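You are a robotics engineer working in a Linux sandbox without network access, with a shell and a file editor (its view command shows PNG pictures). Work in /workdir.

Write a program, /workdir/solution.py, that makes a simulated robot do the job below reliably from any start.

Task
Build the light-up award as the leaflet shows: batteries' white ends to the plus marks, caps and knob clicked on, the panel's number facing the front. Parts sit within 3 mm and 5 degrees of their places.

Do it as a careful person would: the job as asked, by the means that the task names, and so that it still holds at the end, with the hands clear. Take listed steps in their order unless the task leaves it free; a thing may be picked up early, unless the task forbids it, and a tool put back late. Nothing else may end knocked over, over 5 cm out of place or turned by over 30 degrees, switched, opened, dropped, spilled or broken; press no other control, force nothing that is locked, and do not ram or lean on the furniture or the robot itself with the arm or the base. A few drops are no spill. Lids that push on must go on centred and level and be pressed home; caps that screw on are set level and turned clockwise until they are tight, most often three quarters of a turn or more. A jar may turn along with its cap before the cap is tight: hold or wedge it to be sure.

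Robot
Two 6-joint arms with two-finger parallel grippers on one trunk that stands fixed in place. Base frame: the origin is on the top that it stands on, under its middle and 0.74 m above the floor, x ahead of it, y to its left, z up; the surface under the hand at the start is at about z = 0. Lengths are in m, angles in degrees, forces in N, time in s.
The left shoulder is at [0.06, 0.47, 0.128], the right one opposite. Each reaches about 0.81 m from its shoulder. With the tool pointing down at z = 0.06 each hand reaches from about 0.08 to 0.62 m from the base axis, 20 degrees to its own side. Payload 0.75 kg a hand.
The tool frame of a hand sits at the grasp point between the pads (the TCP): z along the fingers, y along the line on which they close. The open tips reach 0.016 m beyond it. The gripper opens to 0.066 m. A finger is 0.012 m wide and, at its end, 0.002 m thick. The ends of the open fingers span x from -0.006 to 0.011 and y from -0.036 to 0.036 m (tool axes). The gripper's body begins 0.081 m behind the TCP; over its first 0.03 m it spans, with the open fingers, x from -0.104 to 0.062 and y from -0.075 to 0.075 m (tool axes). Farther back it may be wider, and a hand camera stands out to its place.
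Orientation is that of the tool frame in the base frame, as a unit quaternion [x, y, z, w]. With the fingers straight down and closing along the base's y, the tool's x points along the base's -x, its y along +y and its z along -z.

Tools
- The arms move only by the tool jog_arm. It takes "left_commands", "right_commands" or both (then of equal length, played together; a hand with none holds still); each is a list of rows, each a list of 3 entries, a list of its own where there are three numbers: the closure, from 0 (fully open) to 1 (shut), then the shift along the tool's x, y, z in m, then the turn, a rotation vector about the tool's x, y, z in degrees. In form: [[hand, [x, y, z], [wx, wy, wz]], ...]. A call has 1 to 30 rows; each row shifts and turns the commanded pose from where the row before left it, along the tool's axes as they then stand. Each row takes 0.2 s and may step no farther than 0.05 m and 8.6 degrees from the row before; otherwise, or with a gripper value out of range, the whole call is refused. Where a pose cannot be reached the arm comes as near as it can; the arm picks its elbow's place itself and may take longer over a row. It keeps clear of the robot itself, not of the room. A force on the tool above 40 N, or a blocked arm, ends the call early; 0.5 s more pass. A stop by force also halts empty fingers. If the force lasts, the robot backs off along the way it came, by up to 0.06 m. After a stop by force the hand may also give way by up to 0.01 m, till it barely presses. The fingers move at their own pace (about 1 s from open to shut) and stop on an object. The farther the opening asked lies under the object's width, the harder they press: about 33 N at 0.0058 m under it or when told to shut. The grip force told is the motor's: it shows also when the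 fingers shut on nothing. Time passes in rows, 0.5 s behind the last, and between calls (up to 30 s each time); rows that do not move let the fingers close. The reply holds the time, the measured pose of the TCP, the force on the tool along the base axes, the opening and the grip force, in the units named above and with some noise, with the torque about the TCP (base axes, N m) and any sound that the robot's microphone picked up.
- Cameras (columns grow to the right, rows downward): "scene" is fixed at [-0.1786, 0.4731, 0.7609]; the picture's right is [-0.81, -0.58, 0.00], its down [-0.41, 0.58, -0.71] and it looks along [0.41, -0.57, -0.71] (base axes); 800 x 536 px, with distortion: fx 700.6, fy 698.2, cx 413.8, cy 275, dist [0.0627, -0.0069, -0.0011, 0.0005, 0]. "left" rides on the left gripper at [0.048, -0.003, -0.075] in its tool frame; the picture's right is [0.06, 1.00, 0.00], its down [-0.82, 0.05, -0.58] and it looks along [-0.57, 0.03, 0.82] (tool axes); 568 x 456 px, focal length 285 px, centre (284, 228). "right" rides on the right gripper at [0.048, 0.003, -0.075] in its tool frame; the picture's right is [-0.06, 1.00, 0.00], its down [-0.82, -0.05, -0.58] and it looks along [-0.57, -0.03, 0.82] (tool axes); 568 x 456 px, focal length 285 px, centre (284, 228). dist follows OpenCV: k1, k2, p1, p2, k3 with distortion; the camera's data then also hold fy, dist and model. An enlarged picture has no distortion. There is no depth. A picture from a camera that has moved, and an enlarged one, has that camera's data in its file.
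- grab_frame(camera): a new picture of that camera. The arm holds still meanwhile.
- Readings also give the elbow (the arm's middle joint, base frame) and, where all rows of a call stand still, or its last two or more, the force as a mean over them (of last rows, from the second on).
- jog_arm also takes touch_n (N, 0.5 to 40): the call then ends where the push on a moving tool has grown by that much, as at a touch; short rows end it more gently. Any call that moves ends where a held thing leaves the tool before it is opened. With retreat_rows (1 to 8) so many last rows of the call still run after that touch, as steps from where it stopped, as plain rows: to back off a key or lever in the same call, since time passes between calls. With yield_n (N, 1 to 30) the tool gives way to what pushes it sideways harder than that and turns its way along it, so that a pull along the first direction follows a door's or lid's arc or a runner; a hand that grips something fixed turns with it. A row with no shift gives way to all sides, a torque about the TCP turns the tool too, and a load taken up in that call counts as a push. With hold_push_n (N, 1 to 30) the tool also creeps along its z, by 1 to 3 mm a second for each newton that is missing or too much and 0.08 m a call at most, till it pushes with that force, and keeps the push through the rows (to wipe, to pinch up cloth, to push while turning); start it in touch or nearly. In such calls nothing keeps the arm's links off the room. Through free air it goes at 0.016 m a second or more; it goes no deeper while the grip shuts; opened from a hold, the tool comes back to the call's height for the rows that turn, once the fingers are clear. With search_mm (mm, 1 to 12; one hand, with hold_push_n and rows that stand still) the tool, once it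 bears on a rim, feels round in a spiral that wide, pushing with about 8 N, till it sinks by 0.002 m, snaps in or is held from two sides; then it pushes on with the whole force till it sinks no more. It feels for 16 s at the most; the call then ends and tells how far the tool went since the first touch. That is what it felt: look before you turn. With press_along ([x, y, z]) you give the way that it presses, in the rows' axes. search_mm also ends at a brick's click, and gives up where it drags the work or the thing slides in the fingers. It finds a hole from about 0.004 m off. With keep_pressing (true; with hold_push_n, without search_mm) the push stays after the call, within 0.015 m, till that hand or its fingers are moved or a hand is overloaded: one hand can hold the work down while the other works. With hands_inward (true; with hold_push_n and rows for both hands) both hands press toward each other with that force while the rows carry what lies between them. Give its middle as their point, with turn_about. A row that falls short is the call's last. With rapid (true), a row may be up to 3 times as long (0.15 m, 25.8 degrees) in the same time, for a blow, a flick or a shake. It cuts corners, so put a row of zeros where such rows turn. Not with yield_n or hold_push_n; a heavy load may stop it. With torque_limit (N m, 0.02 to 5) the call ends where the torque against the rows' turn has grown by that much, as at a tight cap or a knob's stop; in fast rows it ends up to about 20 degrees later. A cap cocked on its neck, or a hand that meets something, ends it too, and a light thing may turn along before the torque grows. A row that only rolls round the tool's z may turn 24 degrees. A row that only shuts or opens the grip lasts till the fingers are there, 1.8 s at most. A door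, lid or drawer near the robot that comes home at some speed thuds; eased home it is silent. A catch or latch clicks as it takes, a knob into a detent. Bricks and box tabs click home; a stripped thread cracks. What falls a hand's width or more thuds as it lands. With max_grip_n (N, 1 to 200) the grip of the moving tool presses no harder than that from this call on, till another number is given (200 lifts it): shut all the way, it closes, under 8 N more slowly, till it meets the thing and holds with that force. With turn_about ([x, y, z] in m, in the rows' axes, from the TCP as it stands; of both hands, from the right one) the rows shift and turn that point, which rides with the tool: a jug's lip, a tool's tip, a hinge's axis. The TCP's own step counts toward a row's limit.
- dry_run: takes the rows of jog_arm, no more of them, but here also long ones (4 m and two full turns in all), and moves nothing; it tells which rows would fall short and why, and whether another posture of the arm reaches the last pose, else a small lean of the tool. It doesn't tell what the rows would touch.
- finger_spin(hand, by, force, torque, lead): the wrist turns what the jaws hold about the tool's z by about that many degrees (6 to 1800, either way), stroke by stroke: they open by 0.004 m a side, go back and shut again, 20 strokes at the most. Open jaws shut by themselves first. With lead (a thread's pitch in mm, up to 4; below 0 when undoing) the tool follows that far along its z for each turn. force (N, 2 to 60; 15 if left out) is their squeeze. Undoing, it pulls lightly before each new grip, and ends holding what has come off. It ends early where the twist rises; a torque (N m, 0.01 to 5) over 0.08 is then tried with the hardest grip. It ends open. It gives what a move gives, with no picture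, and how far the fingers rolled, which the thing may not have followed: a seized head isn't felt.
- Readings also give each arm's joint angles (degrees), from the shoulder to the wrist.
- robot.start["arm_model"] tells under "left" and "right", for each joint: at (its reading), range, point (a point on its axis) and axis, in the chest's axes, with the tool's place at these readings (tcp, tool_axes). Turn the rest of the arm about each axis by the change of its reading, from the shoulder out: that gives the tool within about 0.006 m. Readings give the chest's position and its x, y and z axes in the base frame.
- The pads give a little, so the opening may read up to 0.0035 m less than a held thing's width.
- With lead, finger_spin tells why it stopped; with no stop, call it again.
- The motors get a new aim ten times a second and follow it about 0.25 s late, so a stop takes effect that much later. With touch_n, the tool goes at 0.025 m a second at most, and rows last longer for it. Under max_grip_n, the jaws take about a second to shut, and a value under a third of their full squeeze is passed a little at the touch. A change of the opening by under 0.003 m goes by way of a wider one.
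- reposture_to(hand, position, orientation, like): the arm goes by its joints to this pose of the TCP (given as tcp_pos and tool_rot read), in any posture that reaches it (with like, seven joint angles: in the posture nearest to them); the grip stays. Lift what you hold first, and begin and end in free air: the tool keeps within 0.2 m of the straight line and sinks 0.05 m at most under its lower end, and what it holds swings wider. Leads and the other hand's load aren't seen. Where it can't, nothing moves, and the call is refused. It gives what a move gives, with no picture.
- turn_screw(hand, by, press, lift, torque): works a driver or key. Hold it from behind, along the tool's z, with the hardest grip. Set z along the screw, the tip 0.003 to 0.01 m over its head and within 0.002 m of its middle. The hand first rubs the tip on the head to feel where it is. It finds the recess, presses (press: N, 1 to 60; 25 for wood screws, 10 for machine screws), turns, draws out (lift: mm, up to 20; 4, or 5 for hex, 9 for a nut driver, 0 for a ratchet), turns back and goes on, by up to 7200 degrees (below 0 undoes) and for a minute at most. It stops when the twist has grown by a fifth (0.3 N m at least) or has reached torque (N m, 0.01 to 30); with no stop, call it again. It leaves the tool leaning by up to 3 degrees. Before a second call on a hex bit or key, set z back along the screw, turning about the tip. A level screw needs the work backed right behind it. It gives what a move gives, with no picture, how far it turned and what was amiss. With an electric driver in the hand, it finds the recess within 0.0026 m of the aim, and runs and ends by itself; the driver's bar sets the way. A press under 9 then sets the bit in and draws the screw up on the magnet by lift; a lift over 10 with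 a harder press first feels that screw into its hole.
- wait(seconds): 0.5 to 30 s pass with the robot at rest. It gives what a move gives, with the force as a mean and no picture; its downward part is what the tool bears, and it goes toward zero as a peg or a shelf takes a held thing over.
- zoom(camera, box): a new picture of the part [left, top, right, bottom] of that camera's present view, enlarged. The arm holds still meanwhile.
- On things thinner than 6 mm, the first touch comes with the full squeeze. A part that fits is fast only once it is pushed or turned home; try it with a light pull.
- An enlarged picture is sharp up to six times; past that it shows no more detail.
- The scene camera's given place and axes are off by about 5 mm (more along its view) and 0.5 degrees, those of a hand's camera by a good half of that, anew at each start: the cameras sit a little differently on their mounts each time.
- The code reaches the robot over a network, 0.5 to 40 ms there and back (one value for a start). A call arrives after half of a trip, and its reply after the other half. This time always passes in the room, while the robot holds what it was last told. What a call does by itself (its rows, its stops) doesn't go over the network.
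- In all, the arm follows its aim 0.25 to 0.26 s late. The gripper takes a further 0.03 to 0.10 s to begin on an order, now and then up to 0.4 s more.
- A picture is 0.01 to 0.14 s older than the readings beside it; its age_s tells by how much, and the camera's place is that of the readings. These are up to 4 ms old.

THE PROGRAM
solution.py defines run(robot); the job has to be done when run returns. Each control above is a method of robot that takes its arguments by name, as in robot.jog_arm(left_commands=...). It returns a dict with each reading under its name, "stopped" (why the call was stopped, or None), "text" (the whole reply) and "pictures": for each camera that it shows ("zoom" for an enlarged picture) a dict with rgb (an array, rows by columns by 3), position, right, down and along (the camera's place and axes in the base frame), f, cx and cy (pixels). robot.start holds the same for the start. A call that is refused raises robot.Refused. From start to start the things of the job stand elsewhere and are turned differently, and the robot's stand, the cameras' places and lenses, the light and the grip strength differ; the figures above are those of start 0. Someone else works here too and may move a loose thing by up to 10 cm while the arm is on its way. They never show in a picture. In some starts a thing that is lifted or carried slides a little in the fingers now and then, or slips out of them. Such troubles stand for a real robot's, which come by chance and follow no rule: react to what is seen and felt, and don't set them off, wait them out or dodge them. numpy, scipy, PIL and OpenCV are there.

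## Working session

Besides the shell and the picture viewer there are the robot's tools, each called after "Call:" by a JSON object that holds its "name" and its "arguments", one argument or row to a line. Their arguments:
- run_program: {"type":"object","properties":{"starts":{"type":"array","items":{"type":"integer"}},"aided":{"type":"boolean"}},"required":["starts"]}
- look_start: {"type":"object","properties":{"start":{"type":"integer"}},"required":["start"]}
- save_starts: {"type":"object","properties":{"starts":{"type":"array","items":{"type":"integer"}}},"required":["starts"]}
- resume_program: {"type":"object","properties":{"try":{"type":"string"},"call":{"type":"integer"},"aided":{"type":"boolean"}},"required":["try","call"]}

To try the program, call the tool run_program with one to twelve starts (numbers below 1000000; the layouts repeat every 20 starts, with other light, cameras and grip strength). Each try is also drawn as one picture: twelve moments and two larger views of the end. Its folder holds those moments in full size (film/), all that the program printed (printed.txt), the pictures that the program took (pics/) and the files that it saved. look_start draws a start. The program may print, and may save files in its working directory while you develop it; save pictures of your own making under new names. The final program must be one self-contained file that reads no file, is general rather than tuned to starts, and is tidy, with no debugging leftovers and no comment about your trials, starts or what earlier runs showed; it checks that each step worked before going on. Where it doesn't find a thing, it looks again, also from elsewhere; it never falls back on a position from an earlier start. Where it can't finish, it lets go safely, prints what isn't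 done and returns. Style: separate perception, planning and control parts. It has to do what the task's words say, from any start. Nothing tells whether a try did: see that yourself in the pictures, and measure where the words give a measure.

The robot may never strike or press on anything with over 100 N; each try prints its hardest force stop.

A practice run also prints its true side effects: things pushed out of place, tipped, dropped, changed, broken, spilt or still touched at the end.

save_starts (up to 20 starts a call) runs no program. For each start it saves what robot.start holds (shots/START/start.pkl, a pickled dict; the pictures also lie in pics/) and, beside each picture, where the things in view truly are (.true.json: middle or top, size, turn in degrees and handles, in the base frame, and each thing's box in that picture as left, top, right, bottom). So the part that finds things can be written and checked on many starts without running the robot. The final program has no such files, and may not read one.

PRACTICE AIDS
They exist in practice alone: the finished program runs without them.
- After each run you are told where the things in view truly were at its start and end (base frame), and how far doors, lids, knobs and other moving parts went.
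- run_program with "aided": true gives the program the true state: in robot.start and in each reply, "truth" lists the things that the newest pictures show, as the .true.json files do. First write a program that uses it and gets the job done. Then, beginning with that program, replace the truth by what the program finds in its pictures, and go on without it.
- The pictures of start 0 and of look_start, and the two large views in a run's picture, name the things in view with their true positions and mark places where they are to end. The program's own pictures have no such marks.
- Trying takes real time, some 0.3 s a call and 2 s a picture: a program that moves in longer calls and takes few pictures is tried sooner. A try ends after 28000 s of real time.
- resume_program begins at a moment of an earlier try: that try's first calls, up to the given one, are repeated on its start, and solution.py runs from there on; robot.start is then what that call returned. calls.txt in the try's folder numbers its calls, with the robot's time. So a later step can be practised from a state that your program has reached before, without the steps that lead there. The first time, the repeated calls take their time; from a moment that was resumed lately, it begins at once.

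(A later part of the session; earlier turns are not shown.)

```bash
cd /workdir/dev; cat s30_plan.py s32_grasp.py s55_gauge.py
```

```text
# ======================================================================================================================
# Planning: clearance, routes and places to look from
# ======================================================================================================================

HORIZON = 0.04       # clearances beyond this all count the same
TRAVEL_CLEARANCE = 0.02
STRAY_TOP = BOARD_TOP + 0.012       # as high as things may lie that have been moved unseen
HAND_SKIN = HAND.skin(14 * MM)
FINGER_SKINS = {side: np.vstack([finger.solids[0].skin(4 * MM), finger.skin(10 * MM)])
                for side, finger in FINGERS.items()}


class Obstacles:
    """Placed shapes that are in the way, and those that are to be given a wide berth."""

    def __init__(self, placed, shunned=(), above=-math.inf):
        solids = [(solid, place, berth) for group, berth in ((placed, 0.0), (shunned, 0.025))
                  for shape, place in group for solid in shape.solids
                  if apply(place, solid.corners)[:, 2].max() > above]
        self.planes = [solid.planes @ inverse(place) - [0, 0, 0, berth] for solid, place, berth in solids]
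        self.low = np.array([apply(place, solid.corners).min(axis=0) - berth for solid, place, berth in solids])
        self.high = np.array([apply(place, solid.corners).max(axis=0) + berth for solid, place, berth in solids])

    def gap(self, points, radius=0.0, least=HORIZON):
        """How near balls around the points come to anything, if that is nearer than the least so far."""
        apart = np.maximum(self.low - points.max(axis=0), points.min(axis=0) - self.high).max(axis=1) - radius
        for index in np.argsort(apart):
            if apart[index] >= least:
                break
            planes = self.planes[index]
            gap = (points @ planes[:, :3].T + planes[:, 3]).max(axis=1).min() - radius
            least = min(least, max(gap, apart[index]))
        return least


class Mover:
    """An arm among obstacles, with its jaws at some opening and perhaps a load (points in the tool's frame)."""

    def __init__(self, arm, obstacles, opening, load=None):
        self.arm, self.obstacles, self.load = arm, obstacles, load
        self.fingers = [skin + [0, side * opening / 2, 0] for side, skin in FINGER_SKINS.items()]

    def clearance(self, joints, enough=HORIZON):
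        points, _, tool = self.arm.chain(joints)
        least = self.obstacles.gap(np.linspace(points[2], points[3], 6), 0.055, enough)
        least = self.obstacles.gap(apply(tool, HAND_SKIN), 0.005, least)
        for skin in self.fingers + ([] if self.load is None else [self.load]):
            least = self.obstacles.gap(apply(tool, skin), 0.0, least)
        return least

    def headroom(self, joints, enough=HORIZON):
        """The clearance, also from whatever may lie about on the table."""
        riding = np.vstack(self.fingers + ([] if self.load is None else [self.load]))
        return self.clearance(joints, min(enough, apply(self.arm.tool(joints), riding)[:, 2].min() - STRAY_TOP))

    def exits(self, joints):
        """Ways up from a posture into free air: straight up, back along the fingers, by the shoulder, or aslant."""
        tool, needed = self.arm.tool(joints), min(self.clearance(joints), 0.008) - 0.002
        lever = np.linalg.norm(tool[:2, 3] - self.arm.shoulder[:2])
        styles = (lambda rise: self.arm.reach(raised(tool, rise), -3 * DEG),
                  lambda rise: self.arm.reach(tool @ pose([0, 0, -rise]), -3 * DEG),
                  lambda rise: joints - np.eye(6)[1] * rise / max(lever, 0.3),
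                  lambda rise: self.arm.reach(shifted(tool, [0.4 * rise, 0, rise]), -3 * DEG),
                  lambda rise: self.arm.reach(shifted(tool, [-0.4 * rise, 0, rise]), -3 * DEG))
        found = [[joints]] if self.headroom(joints) >= TRAVEL_CLEARANCE else []
        for style in styles:
            path = [joints]
            for count in range(1, 17):
                after = style(count * 0.015)
                if after is None or np.abs(after - path[-1]).max() > 25 * DEG:
                    break
                if self.clearance(after, needed) < needed:
                    break
                path = path + [after]
                if count in (1, 2, 3, 5, 7, 10, 13, 16) and self.headroom(after) >= TRAVEL_CLEARANCE:
                    found.append(path)
        return found

    def crossing(self, first, last, needed):
        """The joints turned evenly from one posture to another, or None if that comes too near to something."""
        reach = np.array([0.6, 0.6, 0.5, 0.25, 0.25, 0.15])
        count = math.ceil(max(np.linalg.norm((last - first) * reach) / 0.025, 1))
        path = list(np.linspace(first, last, count + 1)[1:])
        middle_first = sorted(range(count - 1), key=lambda index: abs(index - count / 2))
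        return path if all(self.headroom(path[index], needed) >= needed for index in middle_first) else None

    def route(self, start, goal):
        """Legs of a path that keeps clear of everything, each a list of postures; None if there is none."""
        needed = min(self.headroom(start), self.headroom(goal), TRAVEL_CLEARANCE)
        near = np.abs(goal - start).max() < 12 * DEG
        direct = self.crossing(start, goal, 0.8 * needed if near and needed > 0 else TRAVEL_CLEARANCE)
        if direct:
            return [direct]
        pairs = sorted(itertools.product(self.exits(start), self.exits(goal)),
                       key=lambda pair: len(pair[0]) + len(pair[1]))
        for out, back in pairs:
            across = self.crossing(out[-1], back[-1], TRAVEL_CLEARANCE)
            if across:
                return [leg for leg in (out[1:], across, back[-2::-1]) if leg]
        return None


def straight_path(arm, start, goal, step=0.01):
    """Postures that take the tool straight to a goal, or None if one is out of reach."""
    first = arm.tool(start)
    between = step_between(first, goal)
    count = math.ceil(max(np.linalg.norm(between[:3]) / step, np.linalg.norm(between[3:]) / (4 * DEG), 1))
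    path = [arm.reach(blend(first, goal, share), -4 * DEG) for share in np.arange(1, count + 1) / count]
    return None if any(joints is None for joints in path) else path


CLEAR_RAY = unit([-0.2, 0, 1])      # in the tool's axes: the middle of what a hand's camera sees above the fingertips


def looking_at(arm, target, ray, yaw, distance):
    """The tool pose from which the hand's camera sees a target along a ray, with the picture turned by a yaw."""
    upright = rot_z(yaw) @ DOWN
    rotation = turn_onto(upright @ CLEAR_RAY, ray) @ upright
    return pose(target - unit(ray) * distance - rotation @ arm.mount[:3, 3], rotation)


def survey_poses(arm):
    """High poses from which a hand's camera sees its half of the table."""
    side = np.sign(arm.shoulder[1])
    rows = ((0.13, 0.15), (0.27, 0.2), (0.41, 0.26), (0.56, 0.29))
    poses = []
    for (y, eye_y), order in (((0.4, 0.38), 1), ((0.11, 0.17), -1)):
        for x, eye_x in rows[::order]:
            ray = np.array([x - eye_x, 0, -0.37])
            tool = looking_at(arm, np.array([x, side * eye_y, 0]), ray, 0.0, np.linalg.norm(ray))
            poses.append(tool)
    return poses


def varied_poses(arm, target, chance):
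    """A long, varied series of poses that show a target from well above it."""
    for _ in range(3000):
        ray = np.r_[chance.uniform(-0.8, 0.8, 2), -1]
        tool = looking_at(arm, target, ray, chance.uniform(-100, 100) * DEG, chance.uniform(0.22, 0.32))
        if tool[2, 3] > 0.185 and arm.reach(tool, 3 * DEG) is not None:
            yield tool


def vantage_poses(mover, target, azimuths, dips, distances):
    """Free poses from which a hand's camera sees a target; the earlier angles and distances are preferred."""
    options = itertools.product(enumerate(azimuths), enumerate(dips), enumerate(distances))
    for option in sorted(options, key=lambda option: sum(rank for rank, _ in option)):
        azimuth, dip, distance = (value for _, value in option)
        for yaw in range(0, 360, 30):
            tool = looking_at(mover.arm, target, rot_z(azimuth) @ rot_y(dip) @ X_AXIS, yaw * DEG, distance)
            joints = mover.arm.reach(tool, 3 * DEG)
            if joints is not None and mover.headroom(joints) > TRAVEL_CLEARANCE:
                yield tool


# ======================================================================================================================
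# Planning: which hand takes a part, and how
# ======================================================================================================================

HOVER = 0.04                    # the height above a grasp from which the hand looks at a part
SIGHTING_HEIGHT = 0.025         # the height above a seat's rim from which a held part is measured against it
DETOUR_COST = 2.0
TOPPLING_ROLL = 56 * DEG        # past the bar's tipping point, with the gripper's body just clear of the board

# Start and goal are poses of the part; a handling that is not final ends at a stop on the board.
Handling = collections.namedtuple('Handling', 'arm grip start goal cost final', defaults=[False])


def strain(mover, tool):
    """How awkward it is to come down to a tool pose; infinite where it cannot be done."""
    postures = [mover.arm.reach(raised(tool, height), 2 * DEG) for height in (0, 4 * MM, HOVER / 2, HOVER + 0.01)]
    if any(joints is None for joints in postures) or mover.clearance(postures[0], 1 * MM) < 1 * MM:
        return math.inf
    gap = HORIZON
    for joints in postures[1:]:
        gap = mover.clearance(joints, gap)
    return (3.5 * MM / max(gap, 1e-6)) ** 4 + (6 * DEG / min(mover.arm.leeway(joints) for joints in postures)) ** 2


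def easiest(mover, places, tool):
    """The least strain with which the tool can take a pose on a part at one of some places, and that place."""
    return min(((strain(mover, place @ tool), place) for place in places), key=lambda option: option[0],
               default=(math.inf, None))


def plan_handling(arms, obstacles, grips, starts, goals, bound=20.0):
    """The easiest way to bring a part from one of some poses to one of some others in one go, or None.
    The arms come each with a surcharge for using it."""
    best = None
    for grip, arm in itertools.product(grips, arms):
        cost = grip.cost + arms[arm]
        if cost >= bound:
            continue
        taking, start = easiest(Mover(arm, obstacles, grip.taking), starts, grip.closing)
        if cost + taking < bound:
            leaving, goal = easiest(Mover(arm, obstacles, grip.leaving), goals, grip.holding)
            if cost + taking + leaving < bound:
                bound = cost + taking + leaving
                best = Handling(arm, grip, start, goal, bound)
    return best


def free_spots(bench, thing, count):
    """Frames on the board, at various yaws, where a thing could lie with room around it; near to the base first."""
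    around = Obstacles(bench.solids(but=[thing]), above=BOARD_TOP + 1 * MM)
    grid = sorted(itertools.product((-105, -55, 0, 55, 105), range(-300, 301, 50)), key=lambda spot: math.hypot(*spot))
    centres = [bench.base.place @ at(*spot) for spot in grid]
    roomy = [centre for centre in centres if around.gap(raised(centre, 3 * MM)[None, :3, 3]) > 0.03]
    spots = [centre @ yaw for centre in roomy for yaw in ANY_YAW[::3]]
    skins = [apply(spot @ thing.kind.rests[0], thing.kind.skin) for spot in spots]
    return [spot for spot, skin in zip(spots, skins)
            if around.gap(skin) > 0.015 and bench.ground(skin[:, :2]).all()][:count]


def plan_toppling(arms, bench, bar):
    """A handling that takes a fallen bar by its upper edge and sets it down rolled past its tipping point."""
    rest, width, height = (BAR_ON_ITS_SIDE, 16, 14) if bar.place[2, 2] > -0.5 else (BAR_UPSIDE_DOWN, 14, 16)
    grips = pinches(width, height - 10, 10, gap=10, leans=(-22, 22))
    for along in (10, 30, -25, 48):
        grips += pinches(width, height - 6, along, gap=10, cost=(along / 40) ** 2)
    grips = [grip._replace(closing=inverse(rest) @ grip.closing, holding=inverse(rest) @ grip.holding)
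             for grip in sorted(grips, key=lambda grip: grip.cost)]
    tipped = pose(rotation=rot_y(-TOPPLING_ROLL)) @ rest
    tipped = raised(tipped, 4 * MM - apply(tipped, BAR.skin)[:, 2].min())
    return plan_handling(arms, Obstacles(bench.solids(but=[bar])), grips, [bar.place],
                         [spot @ tipped for spot in free_spots(bench, bar, 160)])


def plan_way(arms, bench, thing, seat):
    """The first handling on a part's easiest way to a seat, or None."""
    kind, obstacles = thing.kind, Obstacles(bench.solids(but=[thing]))
    if kind is BAR and thing.place[2, 2] < 0.7:
        return plan_toppling(arms, bench, thing)

    def between(start, goal, bound):
        return plan_handling(arms, obstacles, kind.grips, [start @ twin for twin in kind.twins],
                             [goal @ twin for twin in kind.twins], bound)

    direct = between(thing.place, seat, 20.0)
    best, bound = (direct._replace(final=True), direct.cost) if direct else (None, 20.0)
    for spot in free_spots(bench, thing, 80) if kind is not PANEL else ():
        stop = spot @ kind.rests[0]
        onward = between(stop, seat, min(bound - DETOUR_COST - 1, 3 + max(arms.values())))
        first = onward and between(thing.place, stop, bound - DETOUR_COST - onward.cost)
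        if first:
            best = first._replace(cost=first.cost + onward.cost + DETOUR_COST)
            bound = best.cost - 0.2
    return best


# ======================================================================================================================
# Perception at work: measuring a part in the fingers, and its seat
# ======================================================================================================================

def weigh_up(hand):
    """Measures how the held part sits between the fingers, where it may have slid or turned."""
    shape, place = hand.load()[0]
    axes = np.kron(np.eye(2), hand.hold[:3, :3])
    best = None
    for reach, swings in ((4, (0,)), (12, (0, -6, 6, -14, 14, -24, 24))):
        view = hand.look_at(apply(place, shape.corners()), (reach + 2) * MM)
        trust = axes.T @ looseness(np.array([reach / 2, 1, reach / 2]) * MM, np.array([1, reach, 1]) * DEG) @ axes
        fit = measure([view], shape, view.tool @ hand.hold, reach * MM, trust, turns=np.outer(swings, view.tool[:3, 1]))
        if best is None or fit.support > best[0] + 0.05:
            best = fit.support, inverse(view.tool) @ fit.place
        if best[0] > 0.78:
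            break
    if best[0] < 0.5:
        raise Setback(f'the {hand.held.kind.name} does not sit in the fingers as it should')
    hand.hold = best[1]


class Gauge:
    """Measures a held part and its seat with the holding hand's own camera, so that the arm's errors drop out."""

    def __init__(self, crew, hand, kind, seat):
        self.crew, self.bench, self.hand, self.kind = crew, crew.bench, hand, kind
        self.base = self.bench.base.place       # as this hand's readings have it
        self.seat = self.aimed = seat           # in the base's frame: as drawn, and as seen

    def entry(self):
        """The tool's pose when the part first meets its seat."""
        return self.base @ raised(self.aimed, self.kind.lead_in) @ inverse(self.hand.hold)

    def foot(self):
        return apply(self.hand.hold, self.kind.foot)

    def built_in(self, *kinds):
        return [(thing.kind.shape, self.base @ thing.seat) for thing in self.bench.parts
                if thing.seat is not None and thing.kind in kinds]

    def sight_from_above(self):
        weigh_up(self.hand)
        if self.kind is not COVER:      # it hides the base, which was therefore sighted with the empty hand
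            self.sight_base()
        if self.kind in (CAP, KNOB):
            self.sight_pin()

    def sight_from_near(self):
        weigh_up(self.hand)
        if self.kind in (BAR, BATTERY):
            self.sight_base()

    def find_base(self, view, reach, trust, blockers):
        """The base's pose by its own edges or, once that is on, by those of the cover."""
        if self.bench.covered:
            shape, offset = COVER.shape, COVER.seats[0]
            screens = self.built_in(CAP, KNOB) + [(pin, self.base) for pin in PIN_SHAPES]
        else:
            shape, offset, screens = BASE, AS_IT_IS, self.built_in(BAR, BATTERY)
        for scale in (1, 2.5):
            fit = measure([view], shape, self.base @ offset, scale * reach, trust / scale ** 2, screens + blockers)
            if fit.support > 0.6:
                break
        if fit.support < 0.45 or fit.count < 30:
            raise Setback('the base is not where it should be')
        return fit.place @ inverse(offset)

    def sight_base(self):
        view = self.hand.look()
        self.base = self.find_base(view, 6 * MM, looseness(2 * MM, 0.7 * DEG), self.hand.load())
        return view

    def sight_pin(self):
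        """Aims at the pin itself: the cover, by which the base was found, has some play around the pins."""
        pin = min(PIN_SHAPES, key=lambda pin: np.linalg.norm(pin.corners().mean(axis=0) - self.seat[:3, 3]))
        view = self.hand.look_at(apply(self.base, pin.corners()), 8 * MM)
        fit = measure([view], pin, self.base, 2.5 * MM, looseness(np.array([1, 1, 0.15]) * MM, 0.01 * DEG),
                      self.hand.load())
        if fit.support > 0.5 and fit.count > 10:
            self.aimed = inverse(self.base) @ fit.place @ self.seat

    def find_part(self, view, kind, seat):
        """Where a part is that should be in a seat, both in the base's frame; None unless it is near there."""
        screens = [(BASE, self.base)] if kind in (BAR, BATTERY) else []
        down, up = (measure([view], kind.shape, self.base @ raised(seat, height), 6 * MM, looseness(3 * MM, 3 * DEG),
                            screens) for height in (0, kind.lead_in))
        fit = up if up.support > down.support + 0.05 else down
        return upright(kind, inverse(self.base) @ fit.place) if fit.support > 0.55 else None

    def sight_part(self):
        """Where the part is once it has been let go."""
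        return self.find_part(self.hand.look() if self.kind is COVER else self.sight_base(), self.kind, self.aimed)


class Onlooker(Gauge):
    """The hand that holds the panel sees it only edge-on, so the other hand's camera measures it against the cover.
    The panel's edges are faint, and it takes two vantages to tell its distance."""

    AZIMUTHS = np.array([[60, 52, 67, 45, 74], [108, 101, 115, 122, 130]]) * DEG       # from the front
    DIPS = np.array([28, 21, 36, 45]) * DEG
    DISTANCES = (0.22, 0.26, 0.19, 0.31)

    def __init__(self, *job):
        super().__init__(*job)
        self.watcher = self.hand.partner
        self.vantages = list(heading(self.base[:3, 0]) - np.sign(self.watcher.arm.shoulder[1]) * self.AZIMUTHS)

    def carrier(self):
        """The frame in which the panel is at rest."""
        return self.hand.tool if self.hand.held else self.base

    def outline(self, panel):
        return np.vstack([apply(self.base @ COVER.seats[0], COVER.shape.corners()),
                          apply(panel, PANEL.shape.corners())])

    def take_vantage(self, azimuths):
        lowered = [(shape, raised(place, -self.kind.lead_in - SIGHTING_HEIGHT)) for shape, place in self.hand.body()]
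        points = self.outline(self.base @ raised(self.seat, self.kind.lead_in))
        return self.crew.view_from(self.watcher, points, self.bench.screens(), azimuths, self.DIPS, self.DISTANCES,
                                   shunned=lowered + [(PANEL.shape, self.base @ self.seat)])

    def picture(self, guess):
        """A view of the cover and of the panel near a guessed pose; guess and view are in the carrier's frame."""
        view = self.watcher.look_at(self.outline(self.carrier() @ guess), 0.02)
        seen_base = self.find_base(view, 12 * MM, looseness(8 * MM, 1.5 * DEG), self.hand.body())
        view.camera = self.base @ inverse(seen_base) @ view.camera
        view.riders += [(shape, inverse(view.camera) @ place)
                        for shape, place in self.hand.body() + self.built_in(COVER)]
        view.camera = inverse(self.carrier()) @ view.camera
        return view

    def watch(self, guess, reach):
        """The panel's pose in the carrier's frame, or None unless it is near a guess."""
        self.watcher.open_to(FULL_OPENING)
        views = [self.picture(guess) for azimuths in self.vantages if self.take_vantage(azimuths)]
        self.vantages.reverse()
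        if not views:
            raise Setback('the other hand finds no place from which to watch the panel')
        swings = np.outer((0, -3, 3, -7, 7, -12, 12), guess[:3, 0])
        fit = measure(views, PANEL.shape, guess, reach, looseness(reach / 2, 2 * DEG), turns=swings)
        return fit.place if fit.support > 0.45 else None

    def sight_held(self, reach):
        hold = self.watch(self.hand.hold, reach)
        if hold is None:
            raise Setback('the panel does not sit in the fingers as it should')
        self.hand.hold = hold

    def sight_from_above(self):
        self.sight_held(14 * MM)

    def sight_from_near(self):
        self.sight_held(4 * MM)

    def sight_part(self):
        return self.watch(self.seat, 14 * MM)
```

```bash
cd /workdir/dev; cat s40_hand.py; cat dbg.py; cat ld.py
```

```text
# ======================================================================================================================
# Control: one soft arm with its gripper and camera
# ======================================================================================================================

class Setback(Exception):
    """A step did not go as planned; the job looks again and repeats it."""


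def tolerance(shift, tilt, frame=AS_IT_IS):
    """Scales a pose error to shares of so many millimetres along a frame's axes, and so many degrees about them."""
    limits = np.r_[np.broadcast_to(shift, 3) * MM, np.broadcast_to(tilt, 3) * DEG]
    return np.kron(np.eye(2), frame[:3, :3].T) / limits[:, None]


class Hand:
    """Moves an arm in true poses: it keeps track of the command and of the joints' friction."""

    PLAY = np.array([0.3, 2.1, 0.7, 0.4, 0.55, 0.4]) * DEG          # a turning joint trails its command by half of this
    SLACK = np.array([0.1, 0.8, 0.2, 0.12, 0.16, 0.12]) * DEG       # half of what a command surely has to make up
    SCATTER = np.array([0.04, 0.13, 0.1, 0.1, 0.12, 0.12]) * DEG    # a nudged joint sticks and slips by about this
    DROOP = np.array([0, 0.3, 0.2, 0, 0, 0]) * DEG
    STIFFNESS = np.array([90, 430, 400, 80, 73, 20])                # N m / rad
    SHOULDER_FRICTION = 1.7                                         # N m, as it shows in the force reading
    FINE_JOINTS = (0, 3, 4, 5)                                      # shoulder and elbow move in larger jerks
    TOUCH = 4.0                                                     # N
    ENTERED = 2.5 * MM                                              # a part so far below a rim is surely past it

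    def __init__(self, robot, side):
        self.robot, self.side = robot, side
        self.arm = Arm(side, robot.start)
        self.partner, self.snaps = None, 0
        self.take(robot.start)
        self.command, self.way, self.lost = self.reading.copy(), np.zeros(6), False
        self.closure = 0.0
        self.lens = View.of(robot.start['pictures'][side])
        self.given_mount = inverse(self.arm.tool(self.reading)) @ self.lens.camera
        self.arm.mount = self.given_mount.copy()
        self.held, self.hold = None, None       # the thing in the fingers, and its pose in the tool's frame
        self.grip, self.taken_at = None, None   # how it was taken, and where the tool then stood

    # ---- readings

    def take(self, reply):
        """Keeps a reply's readings; joints and pose, each rounded, together give finer joint angles."""
        tool = pose(reply[f'{self.side}_tcp_pos'], Rotation.from_quat(reply[f'{self.side}_tool_rot']).as_matrix())
        self.reading = self.arm.refined(self.arm.from_reading(reply[f'{self.side}_joint angles']), tool,
                                        looseness(0.07 * MM, 0.05 * DEG))
        self.width = reply[f'{self.side}_width']
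        self.force = np.array(reply.get(f'{self.side}_mean force', reply[f'{self.side}_force']))

    @property
    def joints(self):
        return self.reading + self.arm.offsets

    @property
    def tool(self):
        return self.arm.tool(self.joints)

    @property
    def bearing(self):
        """The force with which the tool bears down on something, beyond what the shoulder's friction explains."""
        lever = self.arm.rates(self.joints)[:3, 1]
        return (-lever @ self.force - self.SHOULDER_FRICTION) / max(abs(lever[2]), 0.1)

    def body(self):
        points, _, tool = self.arm.chain(self.joints)
        links = [(LINK, pose(start, turn_onto(Z_AXIS, end - start))) for start, end in (points[1:3], points[2:4])]
        return [(HAND, tool)] + fingers_at(tool, self.width) + links

    def load(self):
        return [(self.held.kind.shape, self.tool @ self.hold)] if self.held else []

    # ---- pictures

    def look(self, box=None):
        if box is None:
            picture = self.robot.grab_frame(camera=self.side)['pictures'][self.side]
        else:
            picture = self.robot.zoom(camera=self.side, box=box)['pictures']['zoom']
        self.reading = self.arm.refined(self.reading, camera_pose(picture) @ inverse(self.given_mount),
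                                        looseness(0.01 * MM, 0.005 * DEG))
        return HandView(picture, self.arm, self.reading, self.width)

    def look_at(self, points, margin):
        """A picture of some points and a margin around them, enlarged as far as they allow."""
        self.lens.camera, size = self.tool @ self.arm.mount, self.lens.size
        pixels, border = self.lens.project(points), margin / self.lens.pixel_size(points.mean(axis=0))
        low, high = np.clip([pixels.min(axis=0) - border, pixels.max(axis=0) + border], 0, size)
        share = max(((high - low) / size).max(), 1 / 6)
        if share > 0.85:
            return self.look()
        corner = np.clip((low + high - share * size) / 2, 0, (1 - share) * size)
        return self.look([int(value) for value in (*corner, *(corner + share * size))])

    def share_seen(self, tool, points, screens):
        """How many of some points the camera would show from a tool pose."""
        self.lens.camera = tool @ self.arm.mount
        hidden = self.lens.hidden(points, fingers_at(tool, self.width) + screens)
        return (self.lens.frames(self.lens.project(points), 12) & ~hidden).mean()

    # ---- moves

    def send(self, commands, rest=1, **options):
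        """Plays a list of commanded postures as rows, then so many rows that stand still."""
        rows, tool = [], self.arm.tool(self.command)
        for joints in commands:
            goal = self.arm.tool(joints)
            step = step_between(tool, goal)
            count = math.ceil(max(np.linalg.norm(step[:3]) / 0.045, np.linalg.norm(step[3:]) / (8.4 * DEG), 1e-6))
            for part in [blend(tool, goal, (index + 1) / count) for index in range(count)]:
                step = step_between(tool, part)
                rows.append([self.closure, step[:3].tolist(), (step[3:] / DEG).tolist()])
                tool = part
            self.command = joints
        rows += [[self.closure, [0, 0, 0], [0, 0, 0]]] * rest
        for first in range(0, len(rows), 30):
            reply = self.robot.jog_arm(**{f'{self.side}_commands': rows[first:first + 30]}, **options)
            self.take(reply)
            self.partner.take(reply)        # an arm that stands still creeps toward its command
            self.snaps += any(sound in str(reply.get('heard')) for sound in ('snap', 'click'))
            trouble = reply['stopped'] or next((text for name, text in reply.items() if 'out of reach' in name), None)
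            if trouble:
                self.command, self.way, self.lost = self.reading.copy(), np.zeros(6), True
            if trouble and commands:
                raise Setback(f'the {self.side} arm stopped: {trouble}')

    def follow(self, *legs):
        """Runs along lists of postures, pausing between them, each joint commanded ahead by what friction takes."""
        commands, before = [], self.joints
        for leg in legs:
            for joints in leg:
                self.way = np.where(np.abs(joints - before) > 0.05 * DEG, np.sign(joints - before), self.way)
                commands.append(joints - self.arm.offsets - self.DROOP + 0.45 * self.way * self.PLAY)
                before = joints
            commands.append(commands[-1])
        self.send(commands)
        if self.bearing < 2:
            self.command = self.command + (0.9 if self.lost else 0.2) * (self.joints - before)
            self.lost = False

    def slide(self, goal):
        path = straight_path(self.arm, self.joints, goal)
        if path is None:
            raise Setback(f'the {self.side} arm cannot reach its goal')
        self.follow(path)

    def rise(self, height):
        self.slide(raised(self.tool, height))

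    def nudge(self, change):
        """Turns joints by small amounts. One that turns back is first taken through most of its friction; the others,
        but for the shoulder, have the strain taken off, so that their friction holds them where they are."""
        way = np.where(np.abs(change) > 0.01 * DEG, np.sign(change), self.way * np.eye(6)[1])
        slack, self.way = (way - self.way) * self.SLACK, way
        self.send([self.command + change + slack], rest=2)

    def miss(self, goal, point, height=0.0):
        """How far a point on the tool is from standing a height above its place in a goal, and how each joint changes
        that. Above is meant along the shoulder's arc, so that the shoulder alone can bring it down on the goal."""
        rates, up = self.arm.rates(self.joints, point), np.eye(6)[2]
        slant = np.eye(6) - np.outer(rates[:, 1] / rates[2, 1] - up, up)
        return slant @ difference(self.tool, goal, point) + up * height, slant @ rates

    def height_over(self, goal, point):
        return -difference(self.tool, goal, point)[2]

    def correct(self, goal, point, scale, height=0.0, joints=range(6)):
        """Nudges as few of some joints as will do to bring the miss down."""
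        error, rates = (scale @ value for value in self.miss(goal, point, height))
        sets = [np.isin(range(6), chosen) for count in range(1, 7) for chosen in itertools.combinations(joints, count)]
        changes = [np.linalg.lstsq(rates * used, error, rcond=1e-6)[0] * used for used in sets]
        left = [np.sum((error - rates @ change) ** 2) + 0.5 * np.sum((rates * self.SCATTER * used) ** 2)
                for used, change in zip(sets, changes)]
        least = min(self.arm.leeway(self.joints), -4 * DEG)
        barred = [self.arm.leeway(self.joints + change) < least for change in changes]
        self.nudge(changes[np.lexsort([left, barred])[0]])

    def home_in(self, goal, point, scale, height=0.0, joints=range(6)):
        for _ in range(3):
            if np.linalg.norm(scale @ self.miss(goal, point, height)[0]) > 1 and self.bearing < self.TOUCH:
                self.correct(goal, point, scale, height, joints)

    def aim(self, goal, point, scale, height):
        """Goes to a height above a goal, and corrects what it misses it by."""
        self.slide(raised(goal, height + 1 * MM))
        self.home_in(goal, point, scale, height)

    def sink(self, left):
        """Lowers the tool by the shoulder alone, by a safe share of the way that is left."""
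        step = np.clip(0.6 * left, 1.5 * MM, 4 * MM) if self.bearing < 1.5 else 1 * MM
        self.nudge(np.eye(6)[1] * step / -self.arm.rates(self.joints)[2, 1])

    def sink_to(self, goal, point, height):
        """Sinks until the tool is no higher than that above a goal, or is held up; gives the height that it reached."""
        for _ in range(15):
            if self.height_over(goal, point) > height and self.bearing < self.TOUCH:
                self.sink(self.height_over(goal, point) - height)
        return self.height_over(goal, point)

    def feel_in(self, goal, point, play, rounds=50):
        """Brings a held part into the opening that it meets at a goal. It sinks while it is lined up, is aimed anew
        while it is not, and never bears hard on the rim. False if it stays out."""
        for count in range(rounds):
            height = self.height_over(goal, point)
            if height < -self.ENTERED:
                return True
            allowed = 0.6 + 0.5 * count / rounds + max(height / self.ENTERED - 1, 0)
            if height < -0.6 * self.ENTERED or np.linalg.norm(play @ self.miss(goal, point)[0]) < allowed:
                if self.bearing > 1.4 * self.TOUCH:
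                    break
                self.sink(height + self.ENTERED)
            elif self.bearing > self.TOUCH:
                self.ease_off()
            else:
                self.correct(goal, point, play, joints=self.FINE_JOINTS)
        return False

    def push_down(self, force, floor):
        """Moves the tool straight down, though not below a floor, until it bears with a force, or with a light one once
        something has snapped. True if something has."""
        snaps = self.snaps
        for _ in range(40):
            if self.snaps > snaps:
                force = min(force, 2 * self.TOUCH)
            if self.bearing >= force or self.tool[2, 3] < floor:
                break
            rates = self.arm.rates(self.joints)
            if self.bearing < self.TOUCH:
                change = np.linalg.solve(rates, np.eye(6)[2] * -3 * MM)
            else:
                change = -rates[2] * min(force + 2 - self.bearing, 8) / self.STIFFNESS
            self.send([self.command + change], rest=2)
        self.ease_off()
        return self.snaps > snaps

    def ease_off(self):
        for _ in range(3):
            if self.bearing > self.TOUCH:
                self.send([self.command + self.arm.rates(self.joints)[2] * self.bearing / self.STIFFNESS], rest=2)

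    # ---- the gripper

    def open_to(self, width):
        self.held = None
        self.closure = float(np.clip(1 - width / FULL_OPENING, 0, 1))
        self.send([], rest=2)

    def shut(self):
        self.closure = 1.0
        self.send([], rest=3)

    def still_holds(self):
        self.send([], rest=3)
        return self.width > 3 * MM


# ---- development wrapper (not part of the final program)
import pickle,os,time,json,base64
np.set_printoptions(precision=2,suppress=True,linewidth=200)
_log=open('log.txt','w',buffering=1);_S=dict(calls=0,pic=0,job=None)
def L(*a): print('[%d]'%_S['calls'],*a,file=_log)
class _R:
    def __init__(s,r): s.r=r;s.start=r.start;s.Refused=r.Refused
    def __getattr__(s,n):
        def f(**k):
            _S['calls']+=1;rep=getattr(s.r,n)(**k)
            new=set(rep)-_S.setdefault('keys',set(rep));_S['keys']|=new
            for x in new:
                if 'times' not in x and 'allow' not in x: L('NEWKEY',x,str(rep[x])[:200])
            if rep['stopped']: L('STOPPED',rep['stopped'])
            for x in rep:
                if 'sound' in x or 'heard' in x: L('SOUND',rep[x])
            _S['truth']=rep.get('truth')
            return rep
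        return f
def _wrap(o,name,after=None,before=None):
    g=o is None;f=globals()[name] if g else getattr(o,name)
    def w(*a,**k):
        if before: before(*a,**k)
        r=f(*a,**k)
        if after: after(r,*a,**k)
        return r
    globals().__setitem__(name,w) if g else setattr(o,name,w)
def _name(shape): return 'rod' if shape is ROD.shape else next((k.name.split()[-1] for k in ORDER+(BASE_KIND,STAND,LEAFLET) if k.shape is shape),'pin%d'%PIN_SHAPES.index(shape) if shape in PIN_SHAPES else '?')
def _fit(fit,views,*a,**k):
    for view in views: _fit1(fit,view,*a,**k)
def _fit1(fit,view,shape,guess,reach,trust,blockers=(),*a,**k):
    _S['pic']+=1;d=difference(guess,fit.place)
    L('  fit#%d %s sup %.2f n %d d'%(_S['pic'],_name(shape),fit.support,fit.count),np.r_[d[:3]/MM,d[3:]/DEG].round(1),'sd',(fit.spread()[:3]/MM))
    im=view.rgb[...,::-1].copy()
    for u in EdgeSamples(view,shape,fit.place,blockers).pixels: cv2.circle(im,tuple((u*16).round().astype(int).tolist()),12,(0,255,0),-1,cv2.LINE_AA,4)
    os.makedirs('fits',exist_ok=True);cv2.imwrite('fits/%03d.jpg'%_S['pic'],im)
    pickle.dump(dict(png=cv2.imencode('.png',view.rgb)[1],camera=view.camera,focal=view.focal,centre=view.centre,tool=getattr(view,'tool',None),opening=getattr(view,'opening',None),source=view.source,shape=_name(shape),guess=guess,place=fit.place,trust=trust,reach=reach,
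        blockers=[(_name(s) if _name(s)!='?' else 'hand' if s is HAND else 'link' if s is LINK else 'f1' if s is FINGERS[1] else 'f-1',p) for s,p in blockers]),open('fits/%03d.pkl'%_S['pic'],'wb'))
_wrap(None,'measure',_fit)
def _sent(r,h,*a,**k):
    x=''
    if h.held: x=' part %s'%(apply(inverse(_S['gauge'].base if _S.get('gauge') and _S['gauge'].hand is h else _S['job'].bench.base.place),(h.tool@h.hold)[:3,3])/MM).round(1)
    L('   ',h.side[0],_S.get('what',''),(h.tool[:3,3]/MM).round(1),'b %.1f w %.1f'%(h.bearing,h.width/MM)+x);_S.setdefault('hist',[]).append((_S['calls'],h.side,_S.get('what'),h.command.copy(),h.reading.copy(),h.force,h.bearing))
_wrap(Hand,'send',_sent)
for _n in('follow','correct','sink','ease_off','push_down','open_to','shut','still_holds'): _wrap(Hand,_n,before=lambda *a,_n=_n,**k:_S.update(what=_n))
_U=np.r_[[MM]*3,[DEG]*3]
_wrap(Hand,'aim',lambda r,h,g,p,t,height=0,**k:L('  aimed',h.miss(g,p,height)[0]/_U))
_wrap(Hand,'feel_in',lambda r,h,g,p,*a:L('FEEL',r,_S['calls']-_S['c0'],h.miss(g,p)[0]/_U),lambda *a:_S.update(c0=_S['calls']))
_wrap(Builder,'approach',lambda r,b,h,g,a:L('APPROACH',r,'left %.1f'%((h.height_over(g.entry(),g.foot())+g.kind.lead_in)/MM)))
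_wrap(Builder,'press',before=lambda *a:L('PRESS'))
_wrap(Builder,'set_down',before=lambda *a:L('SETDOWN'))
_wrap(Onlooker,'watch',lambda r,g,*a:L('  SEEN',r is not None and step_between(g.base@g.seat,g.carrier()@r)/_U))
_wrap(None,'led_glow',lambda r,*a:r==r and L('  glow %.3f'%r))
_wrap(Gauge,'__init__',lambda r,g,*a:_S.update(gauge=g))
def _rel(r,g,*a,**k):
    p=inverse(g.base)@g.hand.tool@g.hand.hold;L('  REL',(p[:3,3]/MM).round(2),(turn_vector(p[:3,:3]@rot_z(-round(heading(p[:3,0])/math.pi)*math.pi))/DEG).round(1))
_wrap(Gauge,'sight_base',lambda r,g:g.hand.held and _rel(r,g))
_wrap(None,'weigh_up',lambda r,h:L('  hold',(h.hold[:3,3]/MM),'up',h.hold[:2,2]/DEG))
for _c in(Gauge,Onlooker): _wrap(_c,'sight_part',lambda r,g:L('CHECK',g.kind.name,None if r is None else difference(g.aimed,r,g.kind.middle)/_U))
_wrap(Builder,'choose',lambda r,*a:(lambda t,p:L('PICK',t.kind.name,p.arm.side,'final' if p.final else 'STOP','tilt %.0f cost %.1f'%(angle_between((p.start@p.grip.closing)[:3,2],-Z_AXIS)/DEG,p.cost),t.place[:3,3]/MM))(*r))
_wrap(Gauge,'find_part',lambda r,g,v,k,s:k is not g.kind and L('INSIDE',k.name,None if r is None else difference(s,r,k.middle)/_U))
_wrap(Scout,'search',lambda r,s,t:L('FOUND',t.kind.name,t.place[:3,3]/MM),lambda s,t:L('SEARCH',t.kind.name))
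_wrap(Calibration,'solve',lambda r,c:L('cal',len(c.sightings),'rms %.2f'%np.sqrt((c.errors(c.unknowns)[27:]**2).mean()),c.base[:3,3]/MM))
_wrap(Scout,'survey',lambda r,s:[L('at',t.kind.name,None if t.place is None else (t.place[:3,3]/MM).round()) for t in [s.bench.leaflet]+s.bench.parts])
_wrap(Setback,'__init__',lambda r,s,*a:L('SETBACK',*a))
def _snap(b,kind,seat):
    L('INSTALL',kind.name,seat[:3,3]/MM,'cpu %.0f'%time.process_time());B=b.bench;_S['gauge']=None
    pickle.dump(dict(calls=_S['calls'],casts=B.casts,things=[(t.place,t.seat,t.sure) for t in [B.base,B.leaflet,B.stand]+B.parts],start=_S['start'],
        hands=[(h.arm.offsets,h.arm.mount,{k:getattr(h,k) for k in('reading','command','way','lost','closure','given_mount','width','force')}) for h in b.crew.hands]),open('snap_%d.pkl'%_S['calls'],'wb'))
_wrap(Builder,'advance',before=_snap)
_init=Builder.__init__
def _restore(b,robot):
    path=robot.start['time']>1
    if path: d=pickle.loads(base64.b64decode(_SNAP));robot.start=d['start']
    _S['start']={k:v for k,v in robot.start.items() if k!='truth'}
    _init(b,robot);_S['job']=b
    if path:
        B=b.bench;B.casts=d['casts'];_S['calls']=d['calls']
        for t,(p,s,*u) in zip([B.base,B.leaflet,B.stand]+B.parts,d['things']): t.place,t.seat,t.sure=p,s,(u+[p is not None])[0]
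        b.scout.survey=lambda:True
        for h,(o,m,x) in zip(b.crew.hands,d['hands']): h.arm.offsets,h.arm.mount=o,m;h.__dict__.update(x)
Builder.__init__=_restore
_run=run
def run(robot):
    try: _run(_R(robot))
    except Exception:
        import traceback;L(traceback.format_exc());print(traceback.format_exc()[-400:])
    pickle.dump(_S.get('hist'),open('hist.pkl','wb'))
    L('END calls',_S['calls'])
    L('END cpu %.0f'%time.process_time())
import pickle,glob,time
for f in('s00_head','s05_kin','s10_kit','s11_parts','s12_kinds','s20_fit','s22_find','s25_cal','s30_plan'): exec(open(f'/workdir/dev/{f}.py').read())
np.set_printoptions(precision=2,suppress=True,linewidth=200)
LOGS={int(p.split('start')[1].split('/')[0]):p for p in sorted(glob.glob('/workdir/runs/00[89]_start*/log.pkl'))}
def load(n,cal=True):
    L=pickle.load(open(LOGS[n],'rb'));arms=[]
    for s,(o,m,g) in zip(('left','right'),L['arms']):
        a=Arm(s,L['start']);a.offsets,a.mount=(o,m) if cal else (np.zeros(6),g);arms.append(a)
    V=[HandView(p,arms[0 if l else 1],r,o) for l,p,r,o in L['views']]
    return L,arms,V
def overlay(view,items,blockers=(),scale=1,im=None):
    if im is None: im=cv2.resize(view.rgb[...,::-1],None,fx=scale,fy=scale,interpolation=cv2.INTER_CUBIC)
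    for k,(sh,pl) in enumerate(items):
        s=EdgeSamples(view,sh,pl,blockers)
        for u in s.pixels: cv2.circle(im,tuple((((u+.5)*scale-.5)*16).round().astype(int).tolist()),12,[(0,255,0),(255,0,255),(255,255,0),(0,0,255)][k%4],-1,cv2.LINE_AA,4)
    return im
def mont(ims,cols,sc=1,out='/tmp/m.png'):
    ims=[cv2.resize(i,None,fx=sc,fy=sc,interpolation=cv2.INTER_AREA if sc<1 else cv2.INTER_CUBIC) for i in ims]
    h=max(i.shape[0] for i in ims);w=max(i.shape[1] for i in ims);M=np.zeros(((len(ims)+cols-1)//cols*h,cols*w,3),np.uint8)
    for k,i in enumerate(ims):
        r,c=divmod(k,cols);M[r*h:r*h+i.shape[0],c*w:c*w+i.shape[1]]=i if i.ndim==3 else i[...,None]
    cv2.imwrite(out,M)
def truth_guesses(L):
    tb=[t for t in L['truth'] if t['name']=='light kit board'][0]['centre'];d=L['base'][:3,3]-[tb[0]-.02,tb[1],.015]
    out=[]
    for t in L['truth']:
        c=np.array(t['centre'])+d;y=t['yaw']*DEG+math.pi/2;n=t['name']
        if n=='led bar': out.append((n,BAR,[pose(c,rot_z(y)@rot_y(r))@pose([0,0,-.008]) for r in((0,) if t['tilt']<45 else (math.pi/2,-math.pi/2))]))
        if n=='teal battery': out.append((n,BATTERY,[pose(c,rot_z(y+r)) for r in(0,math.pi)]))
        if n=='slotted cover': out.append((n,COVER,[pose(c-[0,0,.011],rot_z(y+r)) for r in(0,math.pi)]))
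        if n=='dome cap': out.append((n,CAP,[pose(c-[0,0,.007])]))
        if n=='dimmer knob': out.append((n,KNOB,[pose(c-[0,0,.008])]))
        if n=='light base': out.append((n,BASE_KIND,[L['base']]))
        if n=='light-up award leaflet': out.append((n,LEAFLET,[pose([*c[:2],0],rot_z(y))@pose([-.0965,0,0])]))
        if n=='engraved panel': out.append(('stand',STAND,[pose([*c[:2],.015])]))
    return out
SH=dict(rod=ROD.shape,bar=BAR.shape,battery=BATTERY.shape,cover=COVER.shape,cap=CAP.shape,knob=KNOB.shape,panel=PANEL.shape,base=BASE,stand=STAND.shape,leaflet=LEAFLET.shape,hand=HAND,link=LINK,f1=FINGERS[1]);SH['f-1']=FINGERS[-1];SH.update({'pin%d'%i:p for i,p in enumerate(PIN_SHAPES)})
def lfit(run,n):
    d=pickle.load(open(f'/workdir/runs/{run}/fits/{n:03d}.pkl','rb'))
    v=View(cv2.imdecode(d['png'],1),d['camera'],d['focal'],d['centre'],source=d['source'])
    if d['tool'] is not None:
        v.tool=d['tool'];v.add_riders(fingers_at(inverse(v.camera)@v.tool,d['opening']))
    d['view']=v;d['blockers']=[(SH[s],p) for s,p in d['blockers']];return d
def crop(im,view,pts,scale,m=15):
    u=view.project(pts)*scale;a=np.maximum(u.min(0)-m*scale,0).astype(int);b=(u.max(0)+m*scale).astype(int);return im[a[1]:b[1],a[0]:b[0]]
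for f in('s32_grasp','s40_hand','s50_crew','s55_gauge','s60_job'): exec(open(f'/workdir/dev/{f}.py').read())
def lsnap(run,call):
    d=pickle.load(open(f'/workdir/runs/{run}/snap_{call}.pkl','rb'))
    class R: start=d['start']
    b=Builder(R());B=b.bench;B.casts=d['casts']
    for t,(p,s,u) in zip([B.base,B.leaflet,B.stand]+B.parts,d['things']): t.place,t.seat,t.sure=p,s,u
    for h,(o,m,x) in zip(b.crew.hands,d['hands']): h.arm.offsets,h.arm.mount=o,m;h.__dict__.update(x)
    b.H={h[0]:h for h in pickle.load(open(f'/workdir/runs/{run}/hist.pkl','rb'))}
    return b
```

```bash
cd /workdir/dev; cat t32.py t61.py t83.py; cat s05_kin.py | head -80; ls ../runs | tail -30
```

```text
exec(open('/workdir/dev/ld.py').read())
for f in('s32_grasp','s40_hand','s50_crew','s55_gauge'): exec(open(f'/workdir/dev/{f}.py').read())
import json,sys
class FR:
    def __init__(s,S): s.start=S
def bench_of(n):
    S=pickle.load(open(f'/workdir/shots/{n}/start.pkl','rb'))
    T={}
    for c in('scene','left','right'):
        j=json.load(open(f'/workdir/shots/{n}/pics/000_{c}.true.json'));j=j if isinstance(j,list) else j.get('things',j.get('truth'))
        for t in j: T[(t['name'],tuple(t['centre']))]=t
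    T=list(T.values());c=([t['centre'] for t in T if t['name']=='light base']+[np.array(t['centre'])-[.135,.25,0] for t in T if t['name']=='engraved panel']+[np.array(t['centre'])-[.02,0,0] for t in T if t['name']=='light kit board'])[0];bd=[c[0]+.02,c[1],0];T.append(dict(name='light kit board',centre=bd,yaw=0))
    L=dict(truth=T,base=pose([bd[0]-.02,bd[1],.015]));G=truth_guesses(L);b=Bench();b.base.place=L['base']
    b.leaflet.place=pose([bd[0]+.195,bd[1],0]);b.stand.place=shifted(b.base.place,[.135,.25,0]);b.parts[-1].place=b.stand.place
    for _,k,g in G:
        if k is LEAFLET: b.leaflet.place=g[0]
        for t in b.parts:
            if t.kind is k and t.place is None: t.place=g[0];break
    crew=Crew(FR(S),b)
    for h in crew.hands:
        h.follow=lambda *legs,h=h:setattr(h,'reading',legs[-1][-1]);h.open_to=lambda w,h=h:setattr(h,'width',w)
    return crew,b
def show(h): return '%s%s%d/%.1f'%('' if h.final else '*%d'%(h.grip.width*1e3),h.arm.side[0],round(angle_between((h.start@h.grip.closing)[:3,2],-Z_AXIS)/DEG),h.cost) if h else 'NONE'
if __name__=='__main__':
  for n in range(int(sys.argv[1]),20,2):
    try: crew,b=bench_of(n)
    except IndexError: print(n,'skip');continue
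    print(n,end=': ');t0=time.time()
    for h in crew.hands: crew.park(h)
    for k in ORDER:
        for t,seat in zip(b.of_kind(k),k.seats):
            goal=b.base.place@seat
            if t.place is None: print('?',end=' | ');continue
            for fl in([AS_IT_IS,HALF_TURN] if k in(BATTERY,COVER) or t.place[2,2]<.7 else [AS_IT_IS]):
                t.place=t.place@fl if t.place[2,2]>.7 else pose(apply(t.place,BAR.middle))@fl@pose(-apply(t.place,BAR.middle))@t.place
                h=plan_way({a:0 for a in crew.arms},b,t,goal);print(show(h),end=' ')
                if h:
                    hd=crew.hands[crew.arms.index(h.arm)];hd.width=h.grip.taking
                    try:
                        crew.park(hd.partner);crew.go(hd,raised(h.start@h.grip.closing,HOVER));hd.reading=hd.arm.solve(raised(h.start@h.grip.closing,HOVER if k is PANEL else .025));hd.held,hd.hold,hd.width=t,inverse(h.grip.holding),h.grip.width
                        crew.go(hd,raised(h.goal@h.grip.holding,.025+k.lead_in*h.final))
                        if k is PANEL:
                            o=Onlooker(crew,hd,k,seat)
                            for az in o.vantages+o.vantages[::-1]:
                                j=o.watcher.joints;t1=time.time();ok=o.take_vantage(az);c=o.watcher.tool@o.watcher.arm.mount;r=apply(goal,[0,0,.07])-c[:3,3]
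                                print('[%s az %.0f dip %.0f d %.2f dq %.0f %.1fs]'%(ok,heading(r)/DEG,-math.asin(unit(r)[2])/DEG,np.linalg.norm(r),np.abs(j-o.watcher.joints).max()/DEG,time.time()-t1),end='')
                    except Setback as e: print('!!',e,end=' ')
                    hd.held=None;hd.width=h.grip.leaving
            print(end='| ');t.place=goal;t.seat=seat
    print('%.0fs'%(time.time()-t0),flush=True)
exec(open('/workdir/dev/ld.py').read())
import sys
RESTS=(AS_IT_IS, BAR_ON_ITS_SIDE, HALF_TURN @ BAR_ON_ITS_SIDE, BAR_UPSIDE_DOWN)
for n in list(LOGS)[int(sys.argv[1])::2]:
    L,arms,V=load(n);b=Bench();b.base.place=L['base'];G=truth_guesses(L)
    for a in arms: b.casts[a.side]=colour_cast([v for v in V if v.arm is a][:8])
    f=Chart(b,V).find(LEAFLET);b.leaflet.place=b.grounded(LEAFLET,f.place);C=Chart(b,V)
    print(n,end=' ')
    for kind in(LEAFLET,BASE_KIND,STAND,ROD,BATTERY,COVER,CAP,KNOB):
        tr=[apply(g[0],k.middle) for _,k,g in G if k is (BAR if kind is ROD else kind)];good=[];bad=[0]
        if not tr: continue
        for s,p in itertools.islice(C.spots(kind),5):
            f=C.confirm(kind,p)
            if f:
                d=min(np.linalg.norm(apply(f.place,kind.middle)[:2]-t[:2]) for t in tr)
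                if d<.015: good.append((s*f.support**2,s,f.support))
                elif d>kind.radius*1.5 and f.support>.55: bad.append(s*f.support**2)
        good=sorted(good)[::-1][:len(tr)]
        print(kind.name[-4:],'%.2f(%.2f,%.2f)'%good[-1] if len(good)==len(tr) else 'MISS','>%.2f |'%max(bad),end=' ')
    f=C.find(ROD);p=b.grounded(BAR,f.place);print('\n     ',end='')
    for v in C.best_views(ROD,p,5):
        g=measure(v,ROD.shape,p,12*MM,looseness([.01,.01,.003],1*DEG))
        print('%.2f'%g.support,' '.join('%3.0f'%(1000*led_glow(v,g.place@r)) for r in RESTS[:3]).replace('nan','  -'),end=' | ')
    print()
exec(open('t32.py').read().split("if __name__")[0])
rng=np.random.default_rng(int(sys.argv[1]));out=[]
for n in range(int(sys.argv[1]),20,2):
    try: crew,b=bench_of(n)
    except IndexError: continue
    for k in ORDER[:-1]:
        for t,seat in zip(b.of_kind(k),k.seats):
            goal=b.base.place@seat
            if t.place is None: continue
            p0=t.place;ob=Obstacles(b.solids(but=[t]),above=BOARD_TOP+1*MM);c=0
            for _ in range(200):
                if c>=(8 if k in(BAR,BATTERY,COVER) else 3): break
                a=rng.uniform(0,7);p=shifted(p0,rng.uniform(.04,.1)*np.array([math.cos(a),math.sin(a),0]))
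                sk=apply(p,k.skin);x,y=((sk[:,:2]-b.base.place[:2,3])/MM).T
                m=lambda e:(x>BOARD[0]-e)&(x<BOARD[1]+e)&(y>BOARD[2]-e)&(y<BOARD[3]+e)
                if m(0).mean()>.6: g=BOARD_TOP
                elif not m(5).any(): g=0
                else: continue
                p[2,3]+=g-sk[:,2].min()+(.006 if k is COVER else 0)
                if k is BATTERY or k is COVER: p=p@(HALF_TURN if rng.random()<.5 else AS_IT_IS)
                sk=apply(p,k.skin)
                if ob.gap(sk[sk[:,2]>BOARD_TOP+1*MM] if g else sk)<(.002 if k is COVER else .008): continue
                c+=1;t.place=p;t0=time.time();h=plan_way({a:0 for a in crew.arms},b,t,goal)
                out.append((n,b.parts.index(t),k.name,p,h and h.cost,time.time()-t0))
            t.place=goal;t.seat=seat
    pickle.dump(out,open('/tmp/moved%s.pkl'%sys.argv[1],'wb'))


class Arm:
    """One arm's joints (waist, shoulder, elbow, forearm roll, wrist pitch, wrist roll; signed as the right arm's),
    and its calibration: what to add to the joints' readings, and where the camera sits on the tool."""

    UPPER_ARM = np.array([0.0595, 0.0, 0.3])
    FOREARM = 0.3
    WRIST = 0.1997
    LOWEST = np.array([-170, -100, 14, -170, -100, -170]) * DEG
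    HIGHEST = np.array([170, 66, 170, 170, 122, 170]) * DEG

    def __init__(self, side, start):
        self.side = side
        self.signs = np.array([-1, 1, 1, -1, 1, -1]) if side == 'left' else np.ones(6)
        self.shoulder = np.array(start['arm_model'][side]['point'][1]) + np.round(start['chest position'], 3)
        self.offsets = np.zeros(6)
        self.mount = np.eye(4)

    def from_reading(self, angles):
        return np.delete(angles, 2) * DEG * self.signs

    def chain(self, joints):
        """Where each joint is, where its axis points, and the tool's pose."""
        waist = rot_z(joints[0])
        upper = waist @ rot_y(joints[1])
        fore = upper @ rot_y(joints[2])
        rolled = fore @ rot_z(joints[3])
        tool = rolled @ rot_y(joints[4]) @ rot_z(joints[5])
        elbow = self.shoulder + upper @ self.UPPER_ARM
        wrist = elbow + fore[:, 2] * self.FOREARM
        points = np.array([self.shoulder, self.shoulder, elbow, wrist, wrist, wrist])
        axes = np.array([Z_AXIS, waist[:, 1], waist[:, 1], fore[:, 2], rolled[:, 1], tool[:, 2]])
        return points, axes, pose(wrist + tool[:, 2] * self.WRIST, tool)

    def tool(self, joints):
        return self.chain(joints)[2]

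    def rates(self, joints, point=(0, 0, 0)):
        """How a point that rides with the tool shifts, and how the tool turns, for a unit turn of each joint."""
        points, axes, tool = self.chain(joints)
        return np.vstack([np.cross(axes, apply(tool, point) - points).T, axes.T])

    def refined(self, joints, tool, trust):
        """Joint angles corrected to agree with a reading of the tool's pose."""
        rates = self.rates(joints)
        weighted = rates.T @ trust
        return joints + np.linalg.solve(weighted @ rates + np.eye(6) / (0.04 * DEG) ** 2,
                                        weighted @ difference(self.tool(joints), tool))

    def solve(self, tool):
        """The elbow-up joints for a tool pose, or None where the arm is too short; limits are not looked at."""
        wrist = tool[:3, 3] - tool[:3, 2] * self.WRIST - self.shoulder
        upper, crank = np.linalg.norm(self.UPPER_ARM), math.atan2(self.UPPER_ARM[0], self.UPPER_ARM[2])
        cosine = (wrist @ wrist - upper ** 2 - self.FOREARM ** 2) / (2 * upper * self.FOREARM)
        if abs(cosine) > 1:
            return None
        bend = math.acos(cosine)
        lean = (math.atan2(math.hypot(*wrist[:2]), wrist[2])
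                - math.atan2(self.FOREARM * math.sin(bend), upper + self.FOREARM * cosine))
        hand = (rot_z(heading(wrist)) @ rot_y(lean + bend)).T @ tool[:3, :3]
        return np.array([heading(wrist), lean - crank, bend + crank, heading(hand[:, 2]),
                         math.acos(np.clip(hand[2, 2], -1, 1)), math.atan2(hand[2, 1], -hand[2, 0])])

    def leeway(self, joints):
        """How far the joint nearest to a limit is from it; below zero where the pose is out of reach."""
        if joints is None:
            return -1.0
        read = joints - self.offsets
        straight_wrist, straight_elbow = read[4] - 20 * DEG, read[2] - 26 * DEG
        return min((read - self.LOWEST).min(), (self.HIGHEST - read).min(), straight_wrist, straight_elbow)

    def reach(self, tool, leeway=0.0):
        joints = self.solve(tool)
        return joints if self.leeway(joints) >= leeway else None
027_start153
028_start151
029_start142
030_start149
031_start153
032_start160
032_start161
032_start162
032_start163
032_start164
032_start165
032_start166
032_start167
032_start168
032_start169
032_start170
032_start171
033_start164
034_start172
034_start173
034_start174
034_start175
034_start176
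034_start177
034_start178
034_start179
034_start180
034_start181
034_start182
034_start183
```

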